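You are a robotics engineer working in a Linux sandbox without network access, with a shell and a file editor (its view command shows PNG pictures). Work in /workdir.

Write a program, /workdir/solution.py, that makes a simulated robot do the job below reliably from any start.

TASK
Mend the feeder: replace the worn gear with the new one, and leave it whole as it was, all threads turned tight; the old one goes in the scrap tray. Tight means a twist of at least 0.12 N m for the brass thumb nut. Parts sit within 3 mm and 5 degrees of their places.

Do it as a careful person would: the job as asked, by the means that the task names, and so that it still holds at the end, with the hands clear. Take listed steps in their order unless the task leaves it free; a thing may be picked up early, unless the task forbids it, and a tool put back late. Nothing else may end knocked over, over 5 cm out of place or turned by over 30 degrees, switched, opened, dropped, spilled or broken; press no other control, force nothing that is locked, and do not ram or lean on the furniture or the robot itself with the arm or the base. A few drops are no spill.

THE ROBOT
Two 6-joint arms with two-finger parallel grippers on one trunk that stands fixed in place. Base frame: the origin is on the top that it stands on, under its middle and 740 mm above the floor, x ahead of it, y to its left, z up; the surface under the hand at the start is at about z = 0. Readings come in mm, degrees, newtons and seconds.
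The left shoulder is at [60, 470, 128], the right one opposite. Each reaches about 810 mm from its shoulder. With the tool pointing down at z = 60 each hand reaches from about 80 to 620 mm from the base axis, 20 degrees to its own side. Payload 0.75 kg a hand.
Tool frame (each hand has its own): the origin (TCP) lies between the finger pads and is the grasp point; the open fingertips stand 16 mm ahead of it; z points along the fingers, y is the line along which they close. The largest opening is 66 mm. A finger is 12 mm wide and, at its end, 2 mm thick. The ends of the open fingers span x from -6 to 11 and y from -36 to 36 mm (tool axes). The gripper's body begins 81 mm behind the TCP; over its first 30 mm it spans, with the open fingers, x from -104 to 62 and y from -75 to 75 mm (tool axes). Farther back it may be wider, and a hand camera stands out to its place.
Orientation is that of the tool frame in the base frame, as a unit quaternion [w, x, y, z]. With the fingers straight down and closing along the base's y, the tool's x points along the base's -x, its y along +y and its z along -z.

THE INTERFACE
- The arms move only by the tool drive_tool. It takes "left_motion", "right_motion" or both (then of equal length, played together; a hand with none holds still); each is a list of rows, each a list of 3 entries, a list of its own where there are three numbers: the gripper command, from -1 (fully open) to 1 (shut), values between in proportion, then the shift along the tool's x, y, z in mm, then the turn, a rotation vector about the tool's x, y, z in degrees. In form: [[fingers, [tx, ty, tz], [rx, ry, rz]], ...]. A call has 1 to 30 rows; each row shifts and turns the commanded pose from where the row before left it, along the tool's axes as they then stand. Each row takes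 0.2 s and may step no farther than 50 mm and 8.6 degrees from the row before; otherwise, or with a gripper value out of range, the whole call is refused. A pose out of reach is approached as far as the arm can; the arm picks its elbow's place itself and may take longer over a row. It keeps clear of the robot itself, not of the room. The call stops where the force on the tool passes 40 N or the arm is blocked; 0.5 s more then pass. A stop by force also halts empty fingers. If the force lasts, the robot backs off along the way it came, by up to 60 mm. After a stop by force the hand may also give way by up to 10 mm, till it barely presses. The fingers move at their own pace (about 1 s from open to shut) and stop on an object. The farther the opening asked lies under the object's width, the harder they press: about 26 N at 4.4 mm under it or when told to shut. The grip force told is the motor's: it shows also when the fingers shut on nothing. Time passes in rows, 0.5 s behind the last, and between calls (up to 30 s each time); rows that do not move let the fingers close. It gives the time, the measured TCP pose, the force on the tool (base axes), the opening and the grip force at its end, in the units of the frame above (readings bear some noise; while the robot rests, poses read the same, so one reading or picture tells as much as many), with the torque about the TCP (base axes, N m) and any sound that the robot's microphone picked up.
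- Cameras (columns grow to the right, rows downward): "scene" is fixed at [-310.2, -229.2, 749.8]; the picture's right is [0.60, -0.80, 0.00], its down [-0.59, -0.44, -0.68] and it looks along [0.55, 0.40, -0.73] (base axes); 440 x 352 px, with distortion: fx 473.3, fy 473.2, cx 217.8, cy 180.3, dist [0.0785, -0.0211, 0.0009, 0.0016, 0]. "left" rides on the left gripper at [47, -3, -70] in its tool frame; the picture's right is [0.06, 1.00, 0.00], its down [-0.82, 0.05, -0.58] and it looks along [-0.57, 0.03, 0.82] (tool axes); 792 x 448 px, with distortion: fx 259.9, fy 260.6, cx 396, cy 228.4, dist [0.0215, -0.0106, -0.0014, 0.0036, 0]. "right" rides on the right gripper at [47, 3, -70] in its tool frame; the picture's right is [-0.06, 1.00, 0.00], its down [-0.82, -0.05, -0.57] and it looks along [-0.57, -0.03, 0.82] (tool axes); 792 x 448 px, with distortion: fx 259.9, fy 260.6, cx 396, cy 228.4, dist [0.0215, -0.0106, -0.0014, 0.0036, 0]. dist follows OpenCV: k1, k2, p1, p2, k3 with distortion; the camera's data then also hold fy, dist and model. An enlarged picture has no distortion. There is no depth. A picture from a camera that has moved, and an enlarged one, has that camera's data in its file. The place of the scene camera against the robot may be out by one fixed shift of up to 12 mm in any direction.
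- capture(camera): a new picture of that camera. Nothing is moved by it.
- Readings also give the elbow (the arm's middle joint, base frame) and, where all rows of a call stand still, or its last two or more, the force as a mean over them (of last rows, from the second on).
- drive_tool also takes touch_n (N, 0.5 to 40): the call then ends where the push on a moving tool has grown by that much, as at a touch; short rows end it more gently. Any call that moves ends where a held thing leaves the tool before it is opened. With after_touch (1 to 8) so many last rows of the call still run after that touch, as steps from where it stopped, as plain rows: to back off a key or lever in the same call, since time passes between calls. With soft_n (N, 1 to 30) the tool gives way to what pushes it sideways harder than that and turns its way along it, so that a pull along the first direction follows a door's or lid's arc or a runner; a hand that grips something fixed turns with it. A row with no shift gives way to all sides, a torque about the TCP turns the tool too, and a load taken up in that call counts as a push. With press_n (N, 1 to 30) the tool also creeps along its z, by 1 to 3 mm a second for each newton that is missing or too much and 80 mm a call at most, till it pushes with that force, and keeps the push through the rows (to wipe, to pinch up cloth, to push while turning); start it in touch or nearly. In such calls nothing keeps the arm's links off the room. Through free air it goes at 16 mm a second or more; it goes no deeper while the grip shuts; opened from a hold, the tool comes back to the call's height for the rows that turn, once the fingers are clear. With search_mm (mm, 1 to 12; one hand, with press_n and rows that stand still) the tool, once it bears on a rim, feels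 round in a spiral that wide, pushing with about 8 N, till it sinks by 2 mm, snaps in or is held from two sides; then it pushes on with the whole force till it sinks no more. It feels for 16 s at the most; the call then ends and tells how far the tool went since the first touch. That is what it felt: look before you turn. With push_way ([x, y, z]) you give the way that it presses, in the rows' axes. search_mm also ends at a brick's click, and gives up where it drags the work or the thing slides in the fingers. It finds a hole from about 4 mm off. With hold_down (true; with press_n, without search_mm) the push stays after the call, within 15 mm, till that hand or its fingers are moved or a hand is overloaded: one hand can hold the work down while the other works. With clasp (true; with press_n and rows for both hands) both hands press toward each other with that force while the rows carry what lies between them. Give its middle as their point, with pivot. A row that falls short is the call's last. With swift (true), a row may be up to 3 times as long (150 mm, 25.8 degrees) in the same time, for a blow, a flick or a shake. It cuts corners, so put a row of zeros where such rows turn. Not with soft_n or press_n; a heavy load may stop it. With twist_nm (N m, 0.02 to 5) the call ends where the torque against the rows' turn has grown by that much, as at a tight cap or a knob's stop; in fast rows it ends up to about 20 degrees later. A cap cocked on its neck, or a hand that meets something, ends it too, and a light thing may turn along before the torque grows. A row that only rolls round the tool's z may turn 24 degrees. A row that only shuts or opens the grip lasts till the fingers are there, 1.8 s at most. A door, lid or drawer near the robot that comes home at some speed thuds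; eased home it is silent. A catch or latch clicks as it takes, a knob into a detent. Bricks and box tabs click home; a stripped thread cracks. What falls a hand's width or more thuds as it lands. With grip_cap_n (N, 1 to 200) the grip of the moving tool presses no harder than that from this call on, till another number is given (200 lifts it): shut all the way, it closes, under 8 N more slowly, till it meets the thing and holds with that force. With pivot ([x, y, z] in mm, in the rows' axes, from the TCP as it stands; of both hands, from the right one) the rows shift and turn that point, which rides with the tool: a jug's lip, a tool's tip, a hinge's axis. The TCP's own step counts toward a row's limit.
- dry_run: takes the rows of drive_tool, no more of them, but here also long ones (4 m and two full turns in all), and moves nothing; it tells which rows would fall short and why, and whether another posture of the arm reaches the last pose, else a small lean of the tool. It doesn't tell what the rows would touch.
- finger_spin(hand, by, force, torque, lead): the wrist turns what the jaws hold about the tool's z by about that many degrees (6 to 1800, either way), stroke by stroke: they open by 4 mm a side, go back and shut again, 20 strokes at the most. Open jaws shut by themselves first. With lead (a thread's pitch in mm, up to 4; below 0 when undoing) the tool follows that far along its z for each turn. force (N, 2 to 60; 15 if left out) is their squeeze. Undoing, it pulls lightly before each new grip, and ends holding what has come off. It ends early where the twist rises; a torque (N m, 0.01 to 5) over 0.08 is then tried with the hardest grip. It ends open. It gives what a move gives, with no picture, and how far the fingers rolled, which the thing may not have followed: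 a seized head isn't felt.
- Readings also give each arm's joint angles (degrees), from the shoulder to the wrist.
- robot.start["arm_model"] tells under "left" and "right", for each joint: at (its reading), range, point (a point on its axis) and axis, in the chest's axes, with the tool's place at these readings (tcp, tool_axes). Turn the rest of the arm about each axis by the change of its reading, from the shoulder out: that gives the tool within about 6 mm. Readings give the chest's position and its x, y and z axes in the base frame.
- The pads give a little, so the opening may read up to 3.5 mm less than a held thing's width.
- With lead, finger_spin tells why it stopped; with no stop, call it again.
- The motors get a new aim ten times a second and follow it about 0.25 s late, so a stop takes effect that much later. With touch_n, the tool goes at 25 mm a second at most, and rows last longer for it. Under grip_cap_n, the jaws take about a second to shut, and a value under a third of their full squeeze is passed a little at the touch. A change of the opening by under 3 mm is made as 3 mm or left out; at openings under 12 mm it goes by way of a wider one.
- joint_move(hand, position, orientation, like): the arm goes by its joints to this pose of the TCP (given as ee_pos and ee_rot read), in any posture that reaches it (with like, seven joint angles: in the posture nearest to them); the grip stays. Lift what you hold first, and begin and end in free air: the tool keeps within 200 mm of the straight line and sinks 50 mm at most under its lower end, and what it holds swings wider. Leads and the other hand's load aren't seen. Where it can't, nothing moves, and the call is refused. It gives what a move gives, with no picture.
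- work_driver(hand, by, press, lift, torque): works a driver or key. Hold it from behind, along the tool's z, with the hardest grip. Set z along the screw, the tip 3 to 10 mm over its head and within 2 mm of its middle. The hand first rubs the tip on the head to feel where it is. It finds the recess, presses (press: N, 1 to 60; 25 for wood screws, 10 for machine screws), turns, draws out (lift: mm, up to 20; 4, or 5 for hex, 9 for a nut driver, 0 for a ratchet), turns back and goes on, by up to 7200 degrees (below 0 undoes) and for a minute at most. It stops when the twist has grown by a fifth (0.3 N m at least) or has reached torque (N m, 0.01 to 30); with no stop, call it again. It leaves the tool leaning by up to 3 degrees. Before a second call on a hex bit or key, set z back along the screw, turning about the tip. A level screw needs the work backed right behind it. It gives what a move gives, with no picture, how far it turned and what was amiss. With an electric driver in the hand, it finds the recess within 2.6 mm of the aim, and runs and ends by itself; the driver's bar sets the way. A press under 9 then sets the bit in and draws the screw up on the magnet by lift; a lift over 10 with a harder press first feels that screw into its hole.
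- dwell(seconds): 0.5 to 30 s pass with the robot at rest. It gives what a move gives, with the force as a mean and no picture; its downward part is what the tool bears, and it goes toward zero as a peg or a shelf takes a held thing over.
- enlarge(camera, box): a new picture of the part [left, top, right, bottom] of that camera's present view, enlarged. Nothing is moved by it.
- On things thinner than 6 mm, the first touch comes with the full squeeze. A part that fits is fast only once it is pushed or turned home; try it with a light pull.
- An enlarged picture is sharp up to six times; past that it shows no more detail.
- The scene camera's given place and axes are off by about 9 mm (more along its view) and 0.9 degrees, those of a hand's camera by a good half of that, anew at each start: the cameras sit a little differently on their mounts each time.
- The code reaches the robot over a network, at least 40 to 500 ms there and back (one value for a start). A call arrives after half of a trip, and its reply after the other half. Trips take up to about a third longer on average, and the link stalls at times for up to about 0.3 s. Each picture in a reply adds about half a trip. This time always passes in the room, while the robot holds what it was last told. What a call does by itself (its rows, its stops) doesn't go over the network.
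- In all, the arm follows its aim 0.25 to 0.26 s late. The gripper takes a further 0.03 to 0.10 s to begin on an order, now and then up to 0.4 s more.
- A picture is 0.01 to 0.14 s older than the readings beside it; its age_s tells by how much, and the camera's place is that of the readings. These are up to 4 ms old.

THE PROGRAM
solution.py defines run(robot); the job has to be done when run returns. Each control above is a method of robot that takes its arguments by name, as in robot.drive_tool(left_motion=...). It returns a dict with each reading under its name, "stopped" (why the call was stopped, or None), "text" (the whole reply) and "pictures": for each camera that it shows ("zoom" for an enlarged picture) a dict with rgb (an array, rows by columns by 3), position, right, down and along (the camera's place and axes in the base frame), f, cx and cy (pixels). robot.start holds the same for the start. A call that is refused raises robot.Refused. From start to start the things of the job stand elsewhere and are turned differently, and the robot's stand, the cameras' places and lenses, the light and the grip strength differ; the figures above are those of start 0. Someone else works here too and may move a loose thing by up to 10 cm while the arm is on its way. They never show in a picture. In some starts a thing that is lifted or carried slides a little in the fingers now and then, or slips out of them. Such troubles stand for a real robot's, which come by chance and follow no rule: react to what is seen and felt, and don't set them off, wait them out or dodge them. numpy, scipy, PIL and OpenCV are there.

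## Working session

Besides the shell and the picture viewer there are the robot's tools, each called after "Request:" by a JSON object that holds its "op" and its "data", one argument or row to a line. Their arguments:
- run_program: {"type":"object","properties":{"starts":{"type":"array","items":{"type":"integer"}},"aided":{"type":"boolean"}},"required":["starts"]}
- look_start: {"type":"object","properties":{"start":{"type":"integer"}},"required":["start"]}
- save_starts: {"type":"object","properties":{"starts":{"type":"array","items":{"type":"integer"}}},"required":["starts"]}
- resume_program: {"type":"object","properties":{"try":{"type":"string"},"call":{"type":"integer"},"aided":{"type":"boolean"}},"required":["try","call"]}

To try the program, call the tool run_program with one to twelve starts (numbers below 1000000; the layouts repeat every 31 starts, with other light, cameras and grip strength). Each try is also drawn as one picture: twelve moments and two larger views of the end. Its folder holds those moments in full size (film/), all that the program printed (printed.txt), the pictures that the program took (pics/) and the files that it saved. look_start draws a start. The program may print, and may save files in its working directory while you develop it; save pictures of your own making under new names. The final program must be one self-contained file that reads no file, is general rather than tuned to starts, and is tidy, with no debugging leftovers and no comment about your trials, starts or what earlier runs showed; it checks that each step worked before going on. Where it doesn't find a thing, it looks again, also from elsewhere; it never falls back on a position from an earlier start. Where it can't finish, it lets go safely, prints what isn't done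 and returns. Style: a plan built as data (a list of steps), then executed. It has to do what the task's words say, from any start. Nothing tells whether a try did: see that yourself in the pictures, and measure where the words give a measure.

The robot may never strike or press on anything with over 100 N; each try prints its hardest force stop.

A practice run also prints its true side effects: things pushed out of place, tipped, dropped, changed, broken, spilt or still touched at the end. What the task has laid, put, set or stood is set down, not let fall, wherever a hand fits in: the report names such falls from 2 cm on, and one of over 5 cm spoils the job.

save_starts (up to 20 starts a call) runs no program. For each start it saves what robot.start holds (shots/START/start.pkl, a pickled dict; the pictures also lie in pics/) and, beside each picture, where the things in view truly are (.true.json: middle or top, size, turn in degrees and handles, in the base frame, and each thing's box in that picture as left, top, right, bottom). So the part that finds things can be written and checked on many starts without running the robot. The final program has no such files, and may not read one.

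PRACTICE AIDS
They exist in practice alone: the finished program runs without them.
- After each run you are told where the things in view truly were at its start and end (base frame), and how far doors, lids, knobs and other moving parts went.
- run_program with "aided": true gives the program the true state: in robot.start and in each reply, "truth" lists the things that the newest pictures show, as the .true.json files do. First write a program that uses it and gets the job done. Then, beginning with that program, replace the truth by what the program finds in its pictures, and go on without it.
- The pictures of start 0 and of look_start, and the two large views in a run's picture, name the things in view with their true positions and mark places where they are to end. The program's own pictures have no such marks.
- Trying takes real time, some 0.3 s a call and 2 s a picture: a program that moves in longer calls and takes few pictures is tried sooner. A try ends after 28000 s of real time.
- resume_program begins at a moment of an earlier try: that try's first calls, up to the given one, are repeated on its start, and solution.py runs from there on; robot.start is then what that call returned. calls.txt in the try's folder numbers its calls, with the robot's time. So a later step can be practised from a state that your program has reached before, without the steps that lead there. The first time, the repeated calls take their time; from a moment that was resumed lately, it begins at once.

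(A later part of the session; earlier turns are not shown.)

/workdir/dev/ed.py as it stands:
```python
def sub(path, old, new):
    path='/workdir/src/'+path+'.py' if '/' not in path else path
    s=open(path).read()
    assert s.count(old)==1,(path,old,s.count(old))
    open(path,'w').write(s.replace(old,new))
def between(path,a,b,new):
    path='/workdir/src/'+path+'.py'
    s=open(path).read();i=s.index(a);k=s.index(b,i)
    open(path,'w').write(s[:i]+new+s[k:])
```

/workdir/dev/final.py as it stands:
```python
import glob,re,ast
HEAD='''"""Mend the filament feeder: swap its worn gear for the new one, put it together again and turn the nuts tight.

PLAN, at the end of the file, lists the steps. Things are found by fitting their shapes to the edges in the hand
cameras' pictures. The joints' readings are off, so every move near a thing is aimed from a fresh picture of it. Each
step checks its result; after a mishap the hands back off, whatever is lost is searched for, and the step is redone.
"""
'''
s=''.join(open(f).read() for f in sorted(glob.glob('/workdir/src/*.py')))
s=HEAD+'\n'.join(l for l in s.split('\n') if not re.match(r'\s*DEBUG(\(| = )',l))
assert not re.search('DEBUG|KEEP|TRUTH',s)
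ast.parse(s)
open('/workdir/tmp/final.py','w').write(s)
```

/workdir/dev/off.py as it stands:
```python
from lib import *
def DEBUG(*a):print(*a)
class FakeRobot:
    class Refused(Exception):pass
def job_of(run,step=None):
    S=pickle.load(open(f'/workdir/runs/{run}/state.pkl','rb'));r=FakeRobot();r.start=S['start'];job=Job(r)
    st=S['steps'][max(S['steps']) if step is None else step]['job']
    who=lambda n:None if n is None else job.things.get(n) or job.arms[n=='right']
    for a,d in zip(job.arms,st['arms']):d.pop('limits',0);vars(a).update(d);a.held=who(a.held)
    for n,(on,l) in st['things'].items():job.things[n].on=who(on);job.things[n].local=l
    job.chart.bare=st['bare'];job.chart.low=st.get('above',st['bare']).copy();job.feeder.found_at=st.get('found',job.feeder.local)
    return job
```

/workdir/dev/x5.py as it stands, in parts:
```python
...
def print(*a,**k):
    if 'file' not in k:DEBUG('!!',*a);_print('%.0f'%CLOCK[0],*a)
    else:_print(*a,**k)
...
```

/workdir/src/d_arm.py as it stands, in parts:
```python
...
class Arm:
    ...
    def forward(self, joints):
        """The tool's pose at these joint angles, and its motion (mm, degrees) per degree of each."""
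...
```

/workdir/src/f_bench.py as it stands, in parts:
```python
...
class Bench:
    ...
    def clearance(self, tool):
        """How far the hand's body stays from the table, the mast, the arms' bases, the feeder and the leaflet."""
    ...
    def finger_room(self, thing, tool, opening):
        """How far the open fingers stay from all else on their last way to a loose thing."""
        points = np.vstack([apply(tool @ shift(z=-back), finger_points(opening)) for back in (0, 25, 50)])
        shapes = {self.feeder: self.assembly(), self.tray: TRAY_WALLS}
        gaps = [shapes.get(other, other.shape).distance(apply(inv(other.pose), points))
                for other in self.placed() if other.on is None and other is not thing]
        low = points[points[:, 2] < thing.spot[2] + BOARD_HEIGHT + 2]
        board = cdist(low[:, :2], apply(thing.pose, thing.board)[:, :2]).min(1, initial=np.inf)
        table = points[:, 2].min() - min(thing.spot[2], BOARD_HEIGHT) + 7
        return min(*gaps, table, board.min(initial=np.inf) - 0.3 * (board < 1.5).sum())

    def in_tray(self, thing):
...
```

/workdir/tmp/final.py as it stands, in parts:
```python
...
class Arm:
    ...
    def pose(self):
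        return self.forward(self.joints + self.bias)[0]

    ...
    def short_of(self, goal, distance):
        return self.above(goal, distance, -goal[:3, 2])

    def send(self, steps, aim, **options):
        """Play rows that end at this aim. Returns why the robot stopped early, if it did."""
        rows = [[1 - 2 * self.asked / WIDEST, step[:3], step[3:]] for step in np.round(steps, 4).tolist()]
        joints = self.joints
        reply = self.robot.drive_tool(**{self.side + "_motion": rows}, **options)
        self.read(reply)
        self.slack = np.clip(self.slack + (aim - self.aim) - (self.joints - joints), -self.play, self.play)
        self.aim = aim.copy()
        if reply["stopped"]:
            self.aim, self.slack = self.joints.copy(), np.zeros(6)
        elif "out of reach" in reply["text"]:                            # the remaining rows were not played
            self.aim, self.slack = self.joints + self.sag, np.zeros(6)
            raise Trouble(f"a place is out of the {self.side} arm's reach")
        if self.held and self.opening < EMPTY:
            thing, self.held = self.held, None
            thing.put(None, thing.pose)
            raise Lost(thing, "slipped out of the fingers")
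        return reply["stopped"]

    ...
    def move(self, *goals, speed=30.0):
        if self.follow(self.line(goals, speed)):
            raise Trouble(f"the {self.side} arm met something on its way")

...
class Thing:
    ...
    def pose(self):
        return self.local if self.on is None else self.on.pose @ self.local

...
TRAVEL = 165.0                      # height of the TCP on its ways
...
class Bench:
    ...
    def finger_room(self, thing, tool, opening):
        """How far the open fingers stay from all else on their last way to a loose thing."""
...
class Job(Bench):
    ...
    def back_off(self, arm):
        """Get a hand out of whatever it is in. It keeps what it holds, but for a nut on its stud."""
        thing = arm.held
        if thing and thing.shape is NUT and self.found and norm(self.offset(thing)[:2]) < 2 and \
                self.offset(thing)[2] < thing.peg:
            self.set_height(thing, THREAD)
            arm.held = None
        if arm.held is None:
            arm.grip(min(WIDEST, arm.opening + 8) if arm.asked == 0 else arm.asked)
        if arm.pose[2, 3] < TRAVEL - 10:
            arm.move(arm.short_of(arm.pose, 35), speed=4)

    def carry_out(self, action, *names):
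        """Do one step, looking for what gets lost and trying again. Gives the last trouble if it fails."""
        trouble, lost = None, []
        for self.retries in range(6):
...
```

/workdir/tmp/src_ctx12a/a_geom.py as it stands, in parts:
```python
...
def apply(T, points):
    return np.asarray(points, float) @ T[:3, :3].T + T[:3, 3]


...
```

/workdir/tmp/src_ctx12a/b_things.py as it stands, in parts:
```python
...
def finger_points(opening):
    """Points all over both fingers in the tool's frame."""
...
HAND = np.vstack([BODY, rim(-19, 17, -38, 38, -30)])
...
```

```bash
cd /workdir; grep -v "TEXT stops\|lower\|overview\|settle" runs/061_start74/debug.txt | awk '$1>1000' | cut -c1-250 | tail -120
```

```text
1077   feeder 25 0.99 [0.49 0.61 0.31 0.07 0.03 0.18] at [215.79  33.4    0.31] #72
1077   new gear 12 0.61 [ 9.92 -2.4   4.12  0.09 -0.05 -0.45] at [217.74  22.99  62.12] #73
1104   sighting new gear 0.93 [ 169.36 -125.49    1.19] 0.25 1.77
1118   identify new gear [  0.03   0.11   0.25   0.21 -29.71 -43.91 -44.68 -48.87] [ 154.78 -108.04    2.26] 0.01 #80
1118   sighting new gear 0.85 [ 224.43 -162.78    2.69] -69.61 90.24
1118   sighting new gear 0.81 [321.17  -4.46   7.95] -169.07 89.51
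1118   sighting new gear 0.74 [316.22  24.03   8.04] 13.72 90.89
1118   sighting new gear 0.69 [354.56 266.64   9.17] -161.80 90.04
1118   sighting new gear 0.66 [155.91 334.4    8.3 ] -127.95 89.77
1118   sighting new gear 0.64 [100.34 -74.87   9.04] -153.08 89.70
1118   sighting new gear 0.61 [237.58 265.62   8.39] 142.25 89.86
1118   sighting new gear 0.61 [-2.95 19.38  9.41] -80.18 90.00
1118   sighting new gear 0.61 [163.    13.8    0.48] 34.42 90.04
1118   sighting new gear 0.61 [120.04 -94.99   7.96] 109.44 90.06
1118   sighting new gear 0.56 [ 193.94 -126.52    7.58] 24.12 89.96
1118   sighting new gear 0.55 [341.08 160.61   8.05] 114.25 90.14
1144   identify new gear [  0.56   0.22   0.21   0.15  11.33 -50.17 -55.33 -96.17] [ 189.7  -135.83    4.68] 90.10 #81
1144   new gear 3 0.59 [-0.09  0.33 -0.05  0.01 -0.06  0.  ] at [ 189.68 -135.93    4.99] #82
1148   new gear 10 0.37 [-4.87 -0.3   3.41  0.04  0.45  0.  ] at [ 194.65 -139.19    4.69] #83
1155   identify new gear [  0.43   0.43   0.15   0.15 -18.68 -18.68 -89.67 -89.67] [146.87 344.01   9.03] 89.44 #84
1164   identify new gear [  0.44   0.37   0.23   0.2  -15.29 -34.48 -79.36 -88.85] [315.05  24.01   5.88] 90.46 #85
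1174   identify new gear [   0.4     0.27    0.24    0.15  -26.33  -68.09  -75.2  -102.88] [345.76  35.2    2.21] 90.46 #86
1180   identify new gear [  0.33   0.32   0.3    0.26 -53.26 -55.54 -63.22 -76.03] [395.16 251.86  12.04] 88.95 #87
1185   feeder 25 0.99 [-0.43 -0.9  -0.34 -0.07 -0.   -0.18] at [214.53  32.95  -0.34] #88
1185   at feeder #89
1185   sighting new gear 0.96 [216.63  23.87  63.11] 0.73 1.27
1192   identify new gear [  0.96   0.96   0.39   0.39 111.97 111.97 -26.73 -26.73] [217.32  23.21  60.96] 0.95 #90
1192   new gear 3 0.95 [-0.02  0.   -0.45  0.41  0.31 -0.11] at [217.33  23.2   60.51] #91
1196   new gear 10 0.88 [-0.82 -0.19 -1.07  0.02  0.2  -0.84] at [218.14  22.93  59.44] #92
1196   mark 5.30
1196    found [218.11  23.01  66.44] lean 0.67 from feeder [10.65 -1.62 66.44]
1196   grip cost 213.63 slant 0.00 rest 0 to False room -1.40
1211   new gear 25 0.96 [-0.86  0.43  0.74 -1.23 -0.11  0.36] at [218.65  22.14  60.19] #93
1215   new gear 6 0.59 [ 0.45 -1.04 -1.71  0.53  0.06 -0.51] at [218.82  23.27  58.49] #94
1226     STOPPED stopped in row 2 (left hand): the force on the tool passed its limit at 45 N (the readings are from after the stop); the commanded pose is now the measured one [221.29  26.61  84.13]
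1226   take new gear [-1.18 -0.89 -4.13  0.63  0.42 -0.66] -0.60
1231    found [218.76  23.27  65.49] lean 0.53 from feeder [10.7  -0.93 65.5 ]
1231   grip cost 247.51 slant 32.00 rest 0 to 0.00 room 1.66
1248   new gear 25 0.90 [ 1.09 -0.3  -0.7  -0.35  0.03 -0.56] at [218.04  24.08  57.79] #95
1250   new gear 6 0.75 [-0.19  0.01  3.22 -0.24  0.59 -0.69] at [218.15  23.96  61.01] #96
1257   take new gear [-0.9   0.24 -0.83 -0.47  0.28  0.01] -0.70
1263   opening 19.60
1268   place new gear 18.54 (array([60., 72.]), np.float64(-30.00000000000003))
1280   room 21.58 #97
1288   down new gear [60.45 69.76  6.06] 0.71
1305   identify new gear [  0.9    0.9    0.41   0.41 111.   111.   -19.7  -19.7 ] [56.86 68.25  0.43] 1.54 #98
1305   new gear 3 0.94 [ 0.45 -0.08 -1.65  0.11 -0.29 -0.08] at [56.41 68.32 -1.22] #99
1312   new gear 10 0.90 [ 0.05  0.35  2.12  0.24  0.36 -0.95] at [56.37 67.98  0.9 ] #100
1312   mark 3.43
1312   grip cost 55.31 slant 0.00 rest 0 to False room 12.45
1314     route 64.97 7 [57.71 70.32 82.4 ]
1322   new gear 25 0.94 [-0.77 -0.69 -0.79 -0.74  0.13 -0.75] at [57.14 68.66  0.11] #101
1325   new gear 6 0.72 [-0.68 -0.22 -0.06  0.04 -0.14 -0.79] at [57.82 68.89  0.05] #102
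1331   take new gear [ 0.07 -0.29  1.28 -0.33  0.09 -0.15] -1.30
1332   opening 14.80
1335   in hand new gear 0.81 [-0.3   0.07  0.57  0.24  0.43  0.  ] #103
1335   place new gear 19.01 (array([72., 84.]), np.float64(180.0))
1335     route 84.91 7 [71.88 81.93 91.29]
1345   in hand new gear 0.76 [ 0.01 -0.02 -0.01 -0.08  0.1   0.  ] #104
1345   room 24.79 #105
1352   down new gear [73.46 84.38 -0.75] 0.19
1357   new gear 5 0.68 [ 0.46 -0.54  0.27 -0.11 -0.14  0.56] at [72.91 84.77 -0.44] #106
1359 == step 9 fit ('new gear',) call 388
1359   grip cost 6.10 slant 0.00 rest 0 to False room 12.41
1363   new gear 25 1.00 [ 0.34 -0.03  0.78  0.62 -0.02 -0.21] at [72.57 84.79  0.34] #107
1367   new gear 6 0.00 [ 4.18  3.16  1.98  0.   -0.    0.  ] at [68.41 81.64  2.35] #108
1398   sighting new gear 0.99 [-10.5  111.7   -0.18] -0.02 1.28
1398   sighting new gear 0.93 [ 170.  -125.7    1.3] 0.14 1.76
1421   identify new gear [  0.99   0.99   0.42   0.42 119.66 119.66 -19.65 -19.65] [ -5.99 110.53  -0.54] 0.03 #115
1421   new gear 3 0.98 [ 0.    0.   -0.01 -0.01 -0.    0.04] at [ -5.99 110.53  -0.54] #116
1425   new gear 10 0.77 [-0.67 -0.26  1.36 -0.15 -0.36  0.36] at [ -5.28 110.43   0.81] #117
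1425   mark 6.08
1425   grip cost 30.88 slant 0.00 rest 0 to False room 12.46
1442   new gear 25 0.97 [-0.36 -1.26 -1.71 -0.26  0.6   0.35] at [ -4.35 111.36  -0.9 ] #118
1444   new gear 6 0.80 [-0.43  0.13  0.38  0.34 -0.38  1.  ] at [ -4.04 111.03  -0.51] #119
1453   take new gear [-0.15  0.87 -1.08 -0.34 -0.01 -0.28] -3.20
1454   opening 14.80
1457   in hand new gear 0.84 [-0.29  0.05  0.52  0.07  0.42  0.  ] #120
1462 !! DROP new gear -5.02 -5.06 125.13
1464     TEXT heard: thud | stops so far: 1, the hardest at 45 N
1465    truth [([63.0, 12.0, 8.0], 118.0, 90), ([167.0, -124.0, 11.0], -11.0, 0)]
1471   feeder 25 0.99 [-5.17 -0.45  0.55  0.09  0.03  3.77] at [212.25  37.74   0.55] #121
1471   new gear 12 0.13 [ 6.79  5.6   4.07 -0.03  0.03  0.33] at [220.11  34.07  62.07] #122
1497   sighting new gear 0.93 [ 168.99 -125.38    1.79] 0.11 1.74
1512   identify new gear [  0.     0.23   0.35   0.2   -0.   -39.72 -40.41 -69.6 ] [ 154.19 -109.35    1.54] 0.00 #129
1512   sighting new gear 0.96 [55.96  8.87  6.11] 116.61 89.74
1512   sighting new gear 0.83 [320.63  -5.28   9.08] -169.30 89.52
1512   sighting new gear 0.64 [101.32 -76.58   8.83] -149.59 89.85
1512   sighting new gear 0.60 [355.04 267.74   8.07] -0.30 90.33
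1512   sighting new gear 0.59 [133.62 -90.84   8.05] -72.24 90.04
1512   sighting new gear 0.58 [-13.22  15.82   6.12] 101.66 89.77
1512   sighting new gear 0.56 [ 193.75 -127.06    8.53] 24.88 89.76
1512   sighting new gear 0.56 [192.52 -71.42   8.07] -73.40 89.88
1512   sighting new gear 0.55 [375.4  155.03   8.9 ] -59.79 90.12
1536   identify new gear [  0.85   0.85   0.3    0.3  108.03 108.03 -63.83 -63.83] [61.78  8.3   5.61] 89.96 #130
1536   new gear 3 0.87 [-0.06 -0.11 -0.04 -0.    0.34  0.01] at [61.77  8.23  5.5 ] #131
1543   new gear 10 0.90 [ 0.52  0.04  1.06 -0.15  0.13 -0.03] at [62.47  9.19  5.54] #132
1543   mark 2.18
1543    found [68.65 12.47  5.56] lean 89.85 from feeder [ -49.52 -136.65    5.56]
1546 == step 9 fit ('new gear',) call 464
1546   grip cost 181.46 slant 33.00 rest 90 to 18.00 room 9.10
1548     route 138.43 7 [101.59  29.97  67.92]
1552   new gear 25 0.84 [-2.67  2.55  1.8  -0.34  0.43 -0.03] at [65.3   7.67  8.1 ] #133
1556   new gear 6 0.74 [ 0.01 -0.14  1.06 -0.26  0.14 -0.02] at [66.23  8.18  7.97] #134
1561     TEXT left hand out of reach, approached as far as the arm can: row 1 (row 1: the arm would meet the robot's body; short by 4.0 mm and 1.0 degrees) | stops so far: 1, the hardest at 45 N
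1566   grip cost 194.99 slant 16.00 rest 90 to 26.00 room 10.42
1568     route 269.04 7 [200. 400. 300.]
1579     route 10.59 5 [92.33 22.38 77.11]
1584   new gear 25 0.79 [ 20.24  -1.6  -20.86   0.04   5.25   0.06] at [38.26 16.01  6.1 ] #135
1587   new gear 6 0.76 [ 0.31  4.02  0.85  0.04 -0.03  0.  ] at [38.75 16.72 10.13] #136
1591     TEXT right hand out of reach, approached as far as the arm can: row 1 (row 1: the arm would meet the robot's body; short by 6.0 mm and 1.0 degrees) | stops so far: 1, the hardest at 45 N
1596   grip cost 169.56 slant 32.00 rest 90 to 10.00 room 9.64
1597     route 326.00 7 [ 200. -400.  300.]
1605     route 15.46 5 [78.54 43.31 70.35]
1610   new gear 25 0.99 [-22.17   0.81  18.69   0.01  -4.28  -0.05] at [66.6   8.67 11.19] #137
1616   new gear 6 0.52 [-0.43 -1.28  0.62 -0.06 -0.18 -0.01] at [67.36  8.61  9.92] #138
1624     TEXT left hand out of reach, approached as far as the arm can: row 1 (row 1: the arm would meet the robot's body; short by 14.0 mm and 2.0 degrees) | stops so far: 1, the hardest at 45 N
1626     TEXT left hand out of reach, approached as far as the arm can: row 1 (row 1: the arm would meet the robot's body; short by 4.0 mm and 0.0 degrees) | stops so far: 1, the hardest at 45 N
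1628     TEXT left hand out of reach, approached as far as the arm can: row 1 (row 1: the arm would meet the robot's body; short by 9.0 mm and 1.0 degrees) | stops so far: 1, the hardest at 45 N
1630     TEXT left hand out of reach, approached as far as the arm can: row 1 (row 1: the arm would meet the robot's body; short by 8.0 mm and 0.0 degrees) | stops so far: 1, the hardest at 45 N
```

View /workdir/runs/061_start74/film.png

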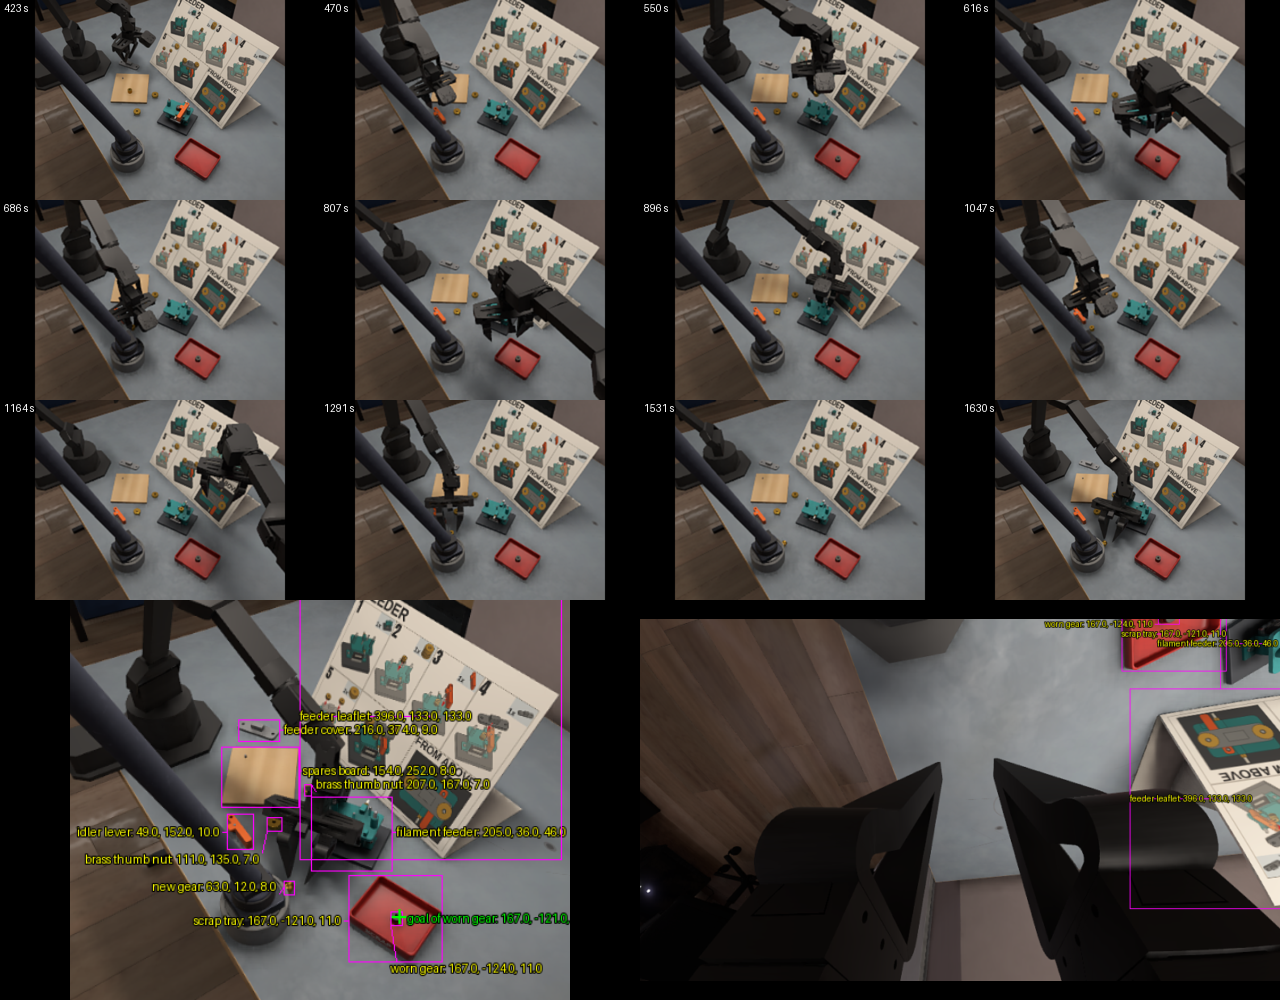

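```bash
cd /workdir; awk -F't' '{split($2,a," "); if (a[1]>=1552) print}' runs/061_start74/trace.txt | cut -c1-200; cd dev; cat > t31.py <<'E'
from off import *
import re
job=job_of('061_start74')
for l in open('/workdir/runs/061_start74/trace.txt'):
    p=l.split();t=float(p[1][1:])
    if t<1552:continue
    arm=job.arms[p[2]=='r'];q=np.array(eval(re.search(r'q(\[.*?\])',l).group(1)));w=float(re.search(r' w([\d.]+)/',l).group(1))
    T=arm.forward(q)[0]
    if T[2,3]>150:continue
    f=apply(T,finger_points(round(w)));h=apply(T,HAND)
    print(t,p[2],T[:3,3].round(),'finger r',np.hypot(*f[f[:,2]<75][:,:2].T).min(initial=999).round(1),'all',np.hypot(*f[:,:2].T).min().round(1),'hand r',np.hypot(*h[:,:2].T).min().round(1),'clear',round(job.clearance(T),1))
E
python3 t31.py
```

```text
466 t1552.4 l n17 g0.18 [22.8, -26.8, 29.0, -0.4, -34.1, -15.3] p[96.3, 35.0, 66.2] q[70.3, 20.2, 101.6, 39.6, 62.2, -102.5] F[0.5, -2.0, 3.7] T[0.18, 0.06, -0.19] w27.0/0 
468 t1554.6 l n4 g0.18 [1.8, 2.9, 35.3, -0.5, 0.2, -0.9] p[81.3, 24.8, 35.2] q[72.9, 23.8, 102.6, 41.7, 56.6, -102.9] F[2.3, -2.2, 2.8] T[0.16, 0.07, -0.21] w27.0/0 
469 t1555.8 l n2 g0.18 [-3.0, 1.5, 0.7, -0.5, -0.5, 0.5] p[78.9, 21.9, 35.5] q[73.0, 23.9, 102.8, 43.0, 56.0, -104.1] F[1.6, -2.8, 3.8] T[0.17, 0.08, -0.17] w27.0/0 
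471 t1558.2 l n5 g0.18 [4.7, -0.9, 22.5, 0.5, 0.8, -0.9] p[75.3, 19.8, 20.1] q[73.8, 25.7, 103.0, 43.5, 54.0, -103.7] F[3.0, 5.1, 14.2] T[0.16, -0.06, -0.1] w25.5/0 
472 t1559.3 l n2 g0.18 [-4.9, -1.1, 2.3, 0.0, -0.5, 1.2] p[75.3, 19.6, 20.0] q[73.8, 25.7, 103.0, 43.6, 53.9, -103.7] F[6.1, 9.2, 16.5] T[0.18, -0.12, -0.06] w25.2/0 
473 t1560.5 l n2 g0.18 [-4.6, -1.3, 2.2, 0.1, -0.4, 1.0] p[74.4, 17.2, 19.7] q[73.8, 25.9, 103.1, 44.5, 53.3, -105.2] F[4.7, 6.8, 11.0] T[0.13, -0.11, -0.11] w26.6/0 
474 t1561.4 l n2 g0.18 [-4.3, -1.2, -0.1, 0.7, 0.2, 0.1] p[74.4, 17.2, 19.6] q[73.8, 25.9, 103.1, 44.5, 53.3, -105.2] F[4.9, 6.8, 10.6] T[0.08, -0.11, -0.08] w26.3/0 
475 t1562.4 l n1 g0.18 [0.0, 0.0, 0.0, 0.0, 0.0, 0.0] p[74.4, 17.2, 19.6] q[73.8, 25.9, 103.1, 44.5, 53.3, -105.2] F[5.1, 7.2, 11.4] T[0.08, -0.2, 0.02] w26.3/0 
476 t1565.0 l n9 g0.18 [-4.5, 1.4, -39.9, -0.6, -0.2, 0.3] p[74.7, 27.2, 37.6] q[73.3, 23.5, 102.9, 42.3, 57.4, -103.9] F[-0.7, -1.5, -5.2] T[-0.21, -0.08, 0.15] w27.0/0 
477 t1565.9 r n1 g-1.00 [0.0, 0.0, 0.0, 0.0, 0.0, 0.0] p[212.0, -421.0, 300.0] q[24.4, -35.5, 107.6, -5.5, 108.1, 24.2] F[0.3, 0.5, 0.2] T[-0.02, 0.0, -0.02] w65.9/0 
478 t1567.6 r n1 g0.18 [0.0, 0.0, 0.0, 0.0, 0.0, 0.0] p[212.0, -421.3, 300.1] q[24.4, -35.5, 107.6, -5.6, 108.1, 24.2] F[0.4, -0.3, -0.5] T[0.09, 0.01, 0.05] w27.0/0 
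479 t1574.8 l n30 g0.18 [142.1, -114.6, -166.1, -0.6, 33.9, -103.2] p[212.0, 219.8, 232.6] q[57.9, -11.8, 102.1, 1.2, 90.9, 7.3] F[3.5, -4.7, 4.3] T[0.2, 0.05, -0.01] w27.0/0 
480 t1578.6 l n15 g0.18 [22.7, 183.5, -66.7, 1.2, -0.7, -50.0] p[188.8, 403.4, 298.2] q[25.1, -37.9, 109.1, 1.7, 109.4, 25.6] F[0.9, -0.8, -4.4] T[-0.05, -0.27, 0.06] w27.0/0 
481 t1584.1 r n22 g0.18 [3.5, 465.1, 192.5, -1.9, 10.0, -31.3] p[104.4, 15.9, 70.6] q[83.0, 38.0, 63.8, 4.4, 89.1, 53.1] F[-0.3, 0.8, 3.4] T[-0.19, 0.02, 0.01] w27.0/0 
483 t1586.7 r n6 g0.18 [13.8, 23.6, 42.1, 0.0, 1.0, -5.9] p[77.9, 20.8, 28.7] q[85.6, 41.5, 65.9, 5.7, 84.0, 49.0] F[0.5, 1.1, 2.8] T[-0.26, -0.11, 0.01] w27.0/0 
485 t1588.3 r n2 g0.18 [0.7, 1.5, 0.1, -0.3, 0.0, 0.3] p[76.6, 21.1, 27.9] q[85.7, 41.6, 65.9, 5.8, 83.8, 49.5] F[0.0, 2.3, 2.5] T[-0.22, -0.1, 0.08] w27.0/0 
486 t1590.0 r n4 g0.18 [2.1, 0.9, 19.2, 0.0, 0.2, -0.6] p[73.9, 22.7, 18.7] q[86.2, 41.6, 67.6, 5.6, 80.8, 49.9] F[1.2, 7.3, 13.4] T[0.65, -1.3, -0.14] w27.0/0 
487 t1591.0 r n2 g0.18 [2.7, -2.4, 6.0, 0.3, 0.7, -0.6] p[74.0, 22.8, 18.3] q[86.2, 41.4, 68.0, 5.6, 80.3, 49.6] F[0.5, 10.2, 14.5] T[0.54, -1.34, -0.13] w27.0/0 
488 t1591.9 l n1 g0.18 [0.0, 0.0, 0.0, 0.0, 0.0, 0.0] p[188.6, 403.7, 299.9] q[25.1, -38.0, 108.8, 1.7, 109.5, 25.6] F[1.4, -1.1, -1.2] T[0.04, -0.14, 0.02] w27.0/0 
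489 t1592.9 r n1 g0.18 [0.0, 0.0, 0.0, 0.0, 0.0, 0.0] p[74.1, 22.6, 18.3] q[86.1, 41.3, 68.1, 5.6, 80.3, 49.5] F[0.6, 8.4, 14.2] T[0.51, -1.32, -0.07] w27.0/0 
490 t1595.5 r n9 g0.18 [-4.3, -2.3, -42.2, -0.6, -0.7, 0.7] p[78.0, 18.5, 34.9] q[85.4, 41.4, 64.9, 6.0, 86.0, 48.8] F[-0.5, -2.2, -3.9] T[0.22, -0.03, -0.01] w27.0/0 
491 t1596.8 l n1 g0.18 [0.0, 0.0, 0.0, 0.0, 0.0, 0.0] p[188.5, 403.7, 300.2] q[25.1, -38.0, 108.8, 1.7, 109.5, 25.5] F[1.1, -0.4, -0.7] T[-0.03, -0.09, 0.0] w27.0/0 
492 t1604.0 r n30 g0.18 [-114.7, -520.3, -223.6, 4.9, -13.6, 37.6] p[216.4, -416.8, 310.8] q[27.0, -34.9, 105.2, -7.2, 108.5, 26.8] F[3.6, 1.8, 4.3] T[0.11, -0.16, 0.07] w27.0/0 
493 t1604.9 r n1 g0.18 [0.0, 0.0, 0.0, 0.0, 0.0, 0.0] p[216.3, -416.9, 310.6] q[27.0, -34.9, 105.3, -7.2, 108.5, 26.8] F[3.5, 1.9, 4.3] T[0.15, -0.16, 0.05] w27.0/0 
494 t1610.4 l n22 g0.18 [158.8, -312.3, 214.8, -3.3, 32.9, -32.5] p[64.2, 47.7, 71.0] q[75.1, 14.5, 108.7, 39.6, 55.4, 84.7] F[0.6, -1.7, 3.8] T[0.16, 0.05, -0.13] w27.0/0 
496 t1612.9 l n6 g0.18 [-20.8, -32.2, 20.0, -1.4, 0.7, 2.3] p[85.1, 26.8, 38.1] q[72.6, 23.0, 102.9, 40.9, 56.4, 78.9] F[-2.7, 8.9, 0.9] T[-0.13, -0.23, 0.09] w27.0/0 
497 t1614.1 l n2 g0.18 [2.0, -0.0, 1.6, 0.2, -0.1, 0.6] p[85.3, 25.0, 37.5] q[72.6, 23.3, 102.6, 40.9, 56.4, 78.6] F[-2.2, 9.0, 0.3] T[-0.05, -0.09, 0.03] w27.0/0 
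498 t1615.2 l n2 g0.18 [1.2, 2.4, -0.1, 0.0, -0.1, -0.1] p[84.8, 24.7, 37.5] q[72.7, 23.3, 102.5, 40.9, 56.4, 78.6] F[3.0, -1.0, 1.1] T[0.2, -0.02, -0.12] w27.0/0 
499 t1616.4 l n2 g0.18 [0.6, 2.0, -0.2, -0.0, -0.1, 0.1] p[85.0, 24.6, 37.2] q[72.7, 23.3, 102.6, 40.9, 56.2, 78.6] F[4.0, -7.7, 1.3] T[0.24, -0.08, -0.15] w27.0/0 
501 t1618.2 l n2 g0.18 [0.7, 1.6, 1.7, -0.3, -0.5, 0.0] p[85.2, 24.8, 36.0] q[72.8, 23.3, 102.7, 40.5, 55.8, 78.8] F[4.4, -6.6, 0.0] T[0.01, 0.09, -0.1] w27.0/0 
502 t1619.3 l n2 g0.18 [1.4, 1.6, 1.1, -0.3, -0.1, 0.1] p[85.3, 25.3, 35.4] q[72.9, 23.2, 102.9, 40.4, 55.7, 78.8] F[6.1, -8.4, 0.5] T[0.29, 0.01, -0.28] w27.0/0 
503 t1620.5 l n2 g0.18 [2.2, 1.2, 1.0, -0.2, 0.2, 0.4] p[85.0, 26.3, 35.3] q[72.9, 23.2, 103.0, 40.2, 55.8, 78.7] F[4.3, -3.4, -0.8] T[-0.07, -0.21, -0.04] w27.0/0 
504 t1621.6 l n2 g0.18 [2.1, -0.6, 0.9, 0.3, 0.2, 0.1] p[84.9, 26.4, 35.3] q[72.9, 23.2, 103.0, 40.3, 55.8, 78.7] F[5.8, 0.5, 0.3] T[0.1, 0.25, -0.23] w27.0/0 
505 t1623.4 l n5 g0.18 [-4.8, 2.7, 26.1, -0.9, 0.3, -0.6] p[88.9, 19.3, 34.8] q[72.6, 23.4, 103.0, 41.6, 53.8, 80.5] F[5.0, 17.7, 29.6] T[0.87, -2.29, 0.7] w27.0/0 
506 t1624.3 l n2 g0.18 [0.4, 9.0, 18.1, -1.4, -0.6, 3.2] p[90.0, 18.3, 34.2] q[72.6, 23.4, 103.1, 41.7, 53.3, 80.8] F[6.0, 17.6, 33.0] T[0.7, -2.71, 1.31] w27.0/0 
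507 t1625.3 l n1 g0.18 [0.0, 0.0, 0.0, 0.0, 0.0, 0.0] p[90.2, 18.1, 34.0] q[72.6, 23.4, 103.1, 41.7, 53.2, 80.8] F[7.1, 16.0, 33.1] T[0.95, -2.67, 0.98] w27.0/0 
508 t1626.3 l n9 g0.18 [4.5, -1.2, -39.8, 0.7, 0.2, 0.3] p[90.3, 17.8, 34.2] q[72.6, 23.4, 103.1, 41.9, 53.2, 80.7] F[10.3, 8.7, 30.6] T[0.96, -2.82, 1.11] w27.0/0 
509 t1627.2 l n1 g0.18 [0.0, 0.0, 0.0, 0.0, 0.0, 0.0] p[90.3, 18.3, 33.9] q[72.5, 23.4, 103.2, 41.9, 53.1, 80.2] F[10.2, 8.1, 30.2] T[0.9, -2.59, 0.95] w27.0/0 
510 t1628.2 l n9 g0.18 [4.1, -0.5, -39.8, 0.6, 0.2, 0.5] p[90.3, 18.4, 33.8] q[72.5, 23.4, 103.2, 42.0, 53.1, 80.0] F[9.3, 7.9, 29.5] T[0.91, -2.51, 0.91] w27.0/0 
511 t1629.1 l n1 g0.18 [0.0, 0.0, 0.0, 0.0, 0.0, 0.0] p[90.3, 18.5, 33.7] q[72.5, 23.4, 103.2, 42.0, 53.1, 79.9] F[8.7, 8.3, 29.3] T[0.87, -2.51, 0.87] w27.0/0 
512 t1630.1 l n9 g0.18 [4.5, -0.9, -39.9, 0.6, 0.2, 0.5] p[90.4, 18.6, 33.6] q[72.5, 23.4, 103.3, 42.0, 53.1, 79.7] F[8.7, 8.2, 28.1] T[0.88, -2.45, 0.8] w27.0/0 
1552.4 l [96. 34. 66.] finger r 90.5 all 90.5 hand r 61.2 clear 39.2
1554.6 l [81. 24. 35.] finger r 72.0 all 72.0 hand r 41.9 clear 7.0
1555.8 l [79. 22. 35.] finger r 68.8 all 68.8 hand r 40.7 clear 7.3
1558.2 l [75. 20. 20.] finger r 64.2 all 64.2 hand r 34.6 clear 2.4
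1559.3 l [75. 19. 20.] finger r 64.1 all 64.1 hand r 34.5 clear 2.4
1560.5 l [74. 17. 19.] finger r 62.8 all 62.8 hand r 34.4 clear 3.5
1561.4 l [74. 17. 19.] finger r 62.8 all 62.8 hand r 34.4 clear 3.5
1562.4 l [74. 17. 19.] finger r 62.8 all 62.8 hand r 34.4 clear 3.5
1565.0 l [74. 27. 37.] finger r 67.8 all 67.8 hand r 39.2 clear 9.5
1584.1 r [104.  16.  71.] finger r 88.1 all 86.5 hand r 48.7 clear 26.7
1586.7 r [78. 20. 29.] finger r 64.2 all 64.2 hand r 26.6 clear 4.6
1588.3 r [77. 21. 28.] finger r 63.7 all 63.7 hand r 26.1 clear 4.1
1590.0 r [73. 23. 18.] finger r 61.7 all 61.7 hand r 23.3 clear 1.3
1591.0 r [73. 23. 18.] finger r 61.5 all 61.5 hand r 22.9 clear 0.9
1592.9 r [74. 22. 18.] finger r 62.0 all 62.0 hand r 23.4 clear 1.4
1595.5 r [78. 19. 35.] finger r 63.7 all 63.7 hand r 27.1 clear 5.1
1610.4 l [64. 47. 71.] finger r 64.3 all 64.3 hand r 59.6 clear 34.5
1612.9 l [85. 26. 38.] finger r 71.3 all 71.3 hand r 68.0 clear -2.9
1614.1 l [85. 25. 37.] finger r 71.2 all 71.2 hand r 67.9 clear -2.3
1615.2 l [85. 24. 38.] finger r 70.4 all 70.4 hand r 67.1 clear -2.7
1616.4 l [85. 24. 37.] finger r 70.6 all 70.6 hand r 67.2 clear -2.3
1618.2 l [86. 25. 36.] finger r 71.3 all 71.3 hand r 67.2 clear -2.1
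1619.3 l [85. 25. 35.] finger r 71.1 all 71.1 hand r 66.8 clear -2.0
1620.5 l [85. 27. 35.] finger r 71.7 all 71.7 hand r 67.2 clear -1.5
1621.6 l [85. 26. 35.] finger r 71.4 all 71.4 hand r 67.0 clear -1.5
1623.4 l [89. 19. 34.] finger r 71.7 all 71.7 hand r 67.8 clear -0.0
1624.3 l [90. 18. 34.] finger r 72.1 all 72.1 hand r 67.9 clear -0.3
1625.3 l [90. 18. 34.] finger r 72.2 all 72.2 hand r 68.0 clear -0.3
1626.3 l [90. 18. 34.] finger r 71.7 all 71.7 hand r 67.8 clear -0.3
1627.2 l [91. 18. 34.] finger r 72.7 all 72.7 hand r 68.6 clear -0.6
1628.2 l [90. 18. 34.] finger r 72.5 all 72.5 hand r 68.5 clear -0.6
1629.1 l [90. 18. 34.] finger r 72.5 all 72.5 hand r 68.5 clear -0.6
1630.1 l [90. 19. 33.] finger r 72.6 all 72.6 hand r 68.6 clear -1.0
```

```bash
cd /workdir; PYTHONPATH=dev python3 - <<'E'
from ed import *
sub('d_arm','''        elif "out of reach" in reply["text"]:                            # the remaining rows were not played
''','''        elif "out of reach" in reply["text"] and np.round(steps, 4).any():   # the remaining rows were not played
''')
sub('g_job','''        if arm.pose[2, 3] < TRAVEL - 10:
            arm.move(arm.short_of(arm.pose, 35), speed=4)
''','''        if arm.pose[2, 3] < TRAVEL - 10:
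            try:
                arm.move(arm.short_of(arm.pose, 35), speed=4)
            except Unreachable:                 # short rows fail while the command lies too near the robot's body
                arm.move(arm.short_of(arm.pose, 44), speed=45)
''')
sub('f_bench','''        return min(*gaps, table, board.min(initial=np.inf) - 0.3 * (board < 1.5).sum())
''','''        return min(*gaps, table, board.min(initial=np.inf) - 0.3 * (board < 1.5).sum(), self.clearance(tool))
''')
E
grep -n "finger_room" src/*.py | cut -c1-150; python3 dev/final.py; python3 dev/lint.py tmp/final.py; wc -l tmp/final.py
```

```text
src/f_bench.py:57:    def finger_room(self, thing, tool, opening):
src/g_job.py:72:                cost += 25 * max(0, 7 - self.finger_room(thing, tool, opening))
src/g_job.py:89:        DEBUG("  grip cost", _, "slant", lean(goal() @ DOWN), "rest", thing.rest_in(thing.pose).angle, "to", release is not None and l
undefined names []
unused defs []
unused names ['_']
attrs set, never read []
attrs unknown ['Refused', 'drive_tool', 'enlarge']
long []
2123 tmp/final.py
```

```bash
cd /workdir; PYTHONPATH=dev python3 - <<'E'
from ed import *
sub('f_bench',''' - 0.3 * (board < 1.5).sum(), self.clearance(tool))
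''',''' - 0.3 * (board < 1.5).sum())
''')
sub('g_job','''                cost += 25 * max(0, 7 - self.finger_room(thing, tool, opening))
''','''                cost += 25 * max(0, 7 - self.finger_room(thing, tool, opening)) + 25 * max(0, 4 - self.clearance(tool))
''')
E
python3 dev/final.py; python3 dev/lint.py tmp/final.py; cp tmp/final.py solution.py; cp tmp/final.py tmp/final_062.py; cp -r src tmp/src_ctx12b; grep -n "DEBUG\|KEEP\|TRUTH\|open(" solution.py; head -40 solution.py
```

```text
undefined names []
unused defs []
unused names ['_']
attrs set, never read []
attrs unknown ['Refused', 'drive_tool', 'enlarge']
long []
"""Mend the filament feeder: swap its worn gear for the new one, put it together again and turn the nuts tight.

PLAN, at the end of the file, lists the steps. Things are found by fitting their shapes to the edges in the hand
cameras' pictures. The joints' readings are off, so every move near a thing is aimed from a fresh picture of it. Each
step checks its result; after a mishap the hands back off, whatever is lost is searched for, and the step is redone.
"""
from contextlib import suppress
from copy import copy
from functools import lru_cache

import cv2
import numpy as np
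from scipy.ndimage import label, minimum_filter1d
from scipy.spatial.distance import cdist
from scipy.spatial.transform import Rotation


# ---------------------------------------------------------------- geometry (mm, degrees)

def frame(pos=(0, 0, 0), rot=None):
    T = np.eye(4)
    T[:3, 3] = pos
    if rot is not None:
        T[:3, :3] = rot
    return T


def shift(x=0.0, y=0.0, z=0.0):
    return frame((x, y, z))


def turn(x=0.0, y=0.0, z=0.0):
    return frame(rot=Rotation.from_rotvec([x, y, z], degrees=True).as_matrix())


def inv(T):
    return frame(-T[:3, :3].T @ T[:3, 3], T[:3, :3].T)


def apply(T, points):
```

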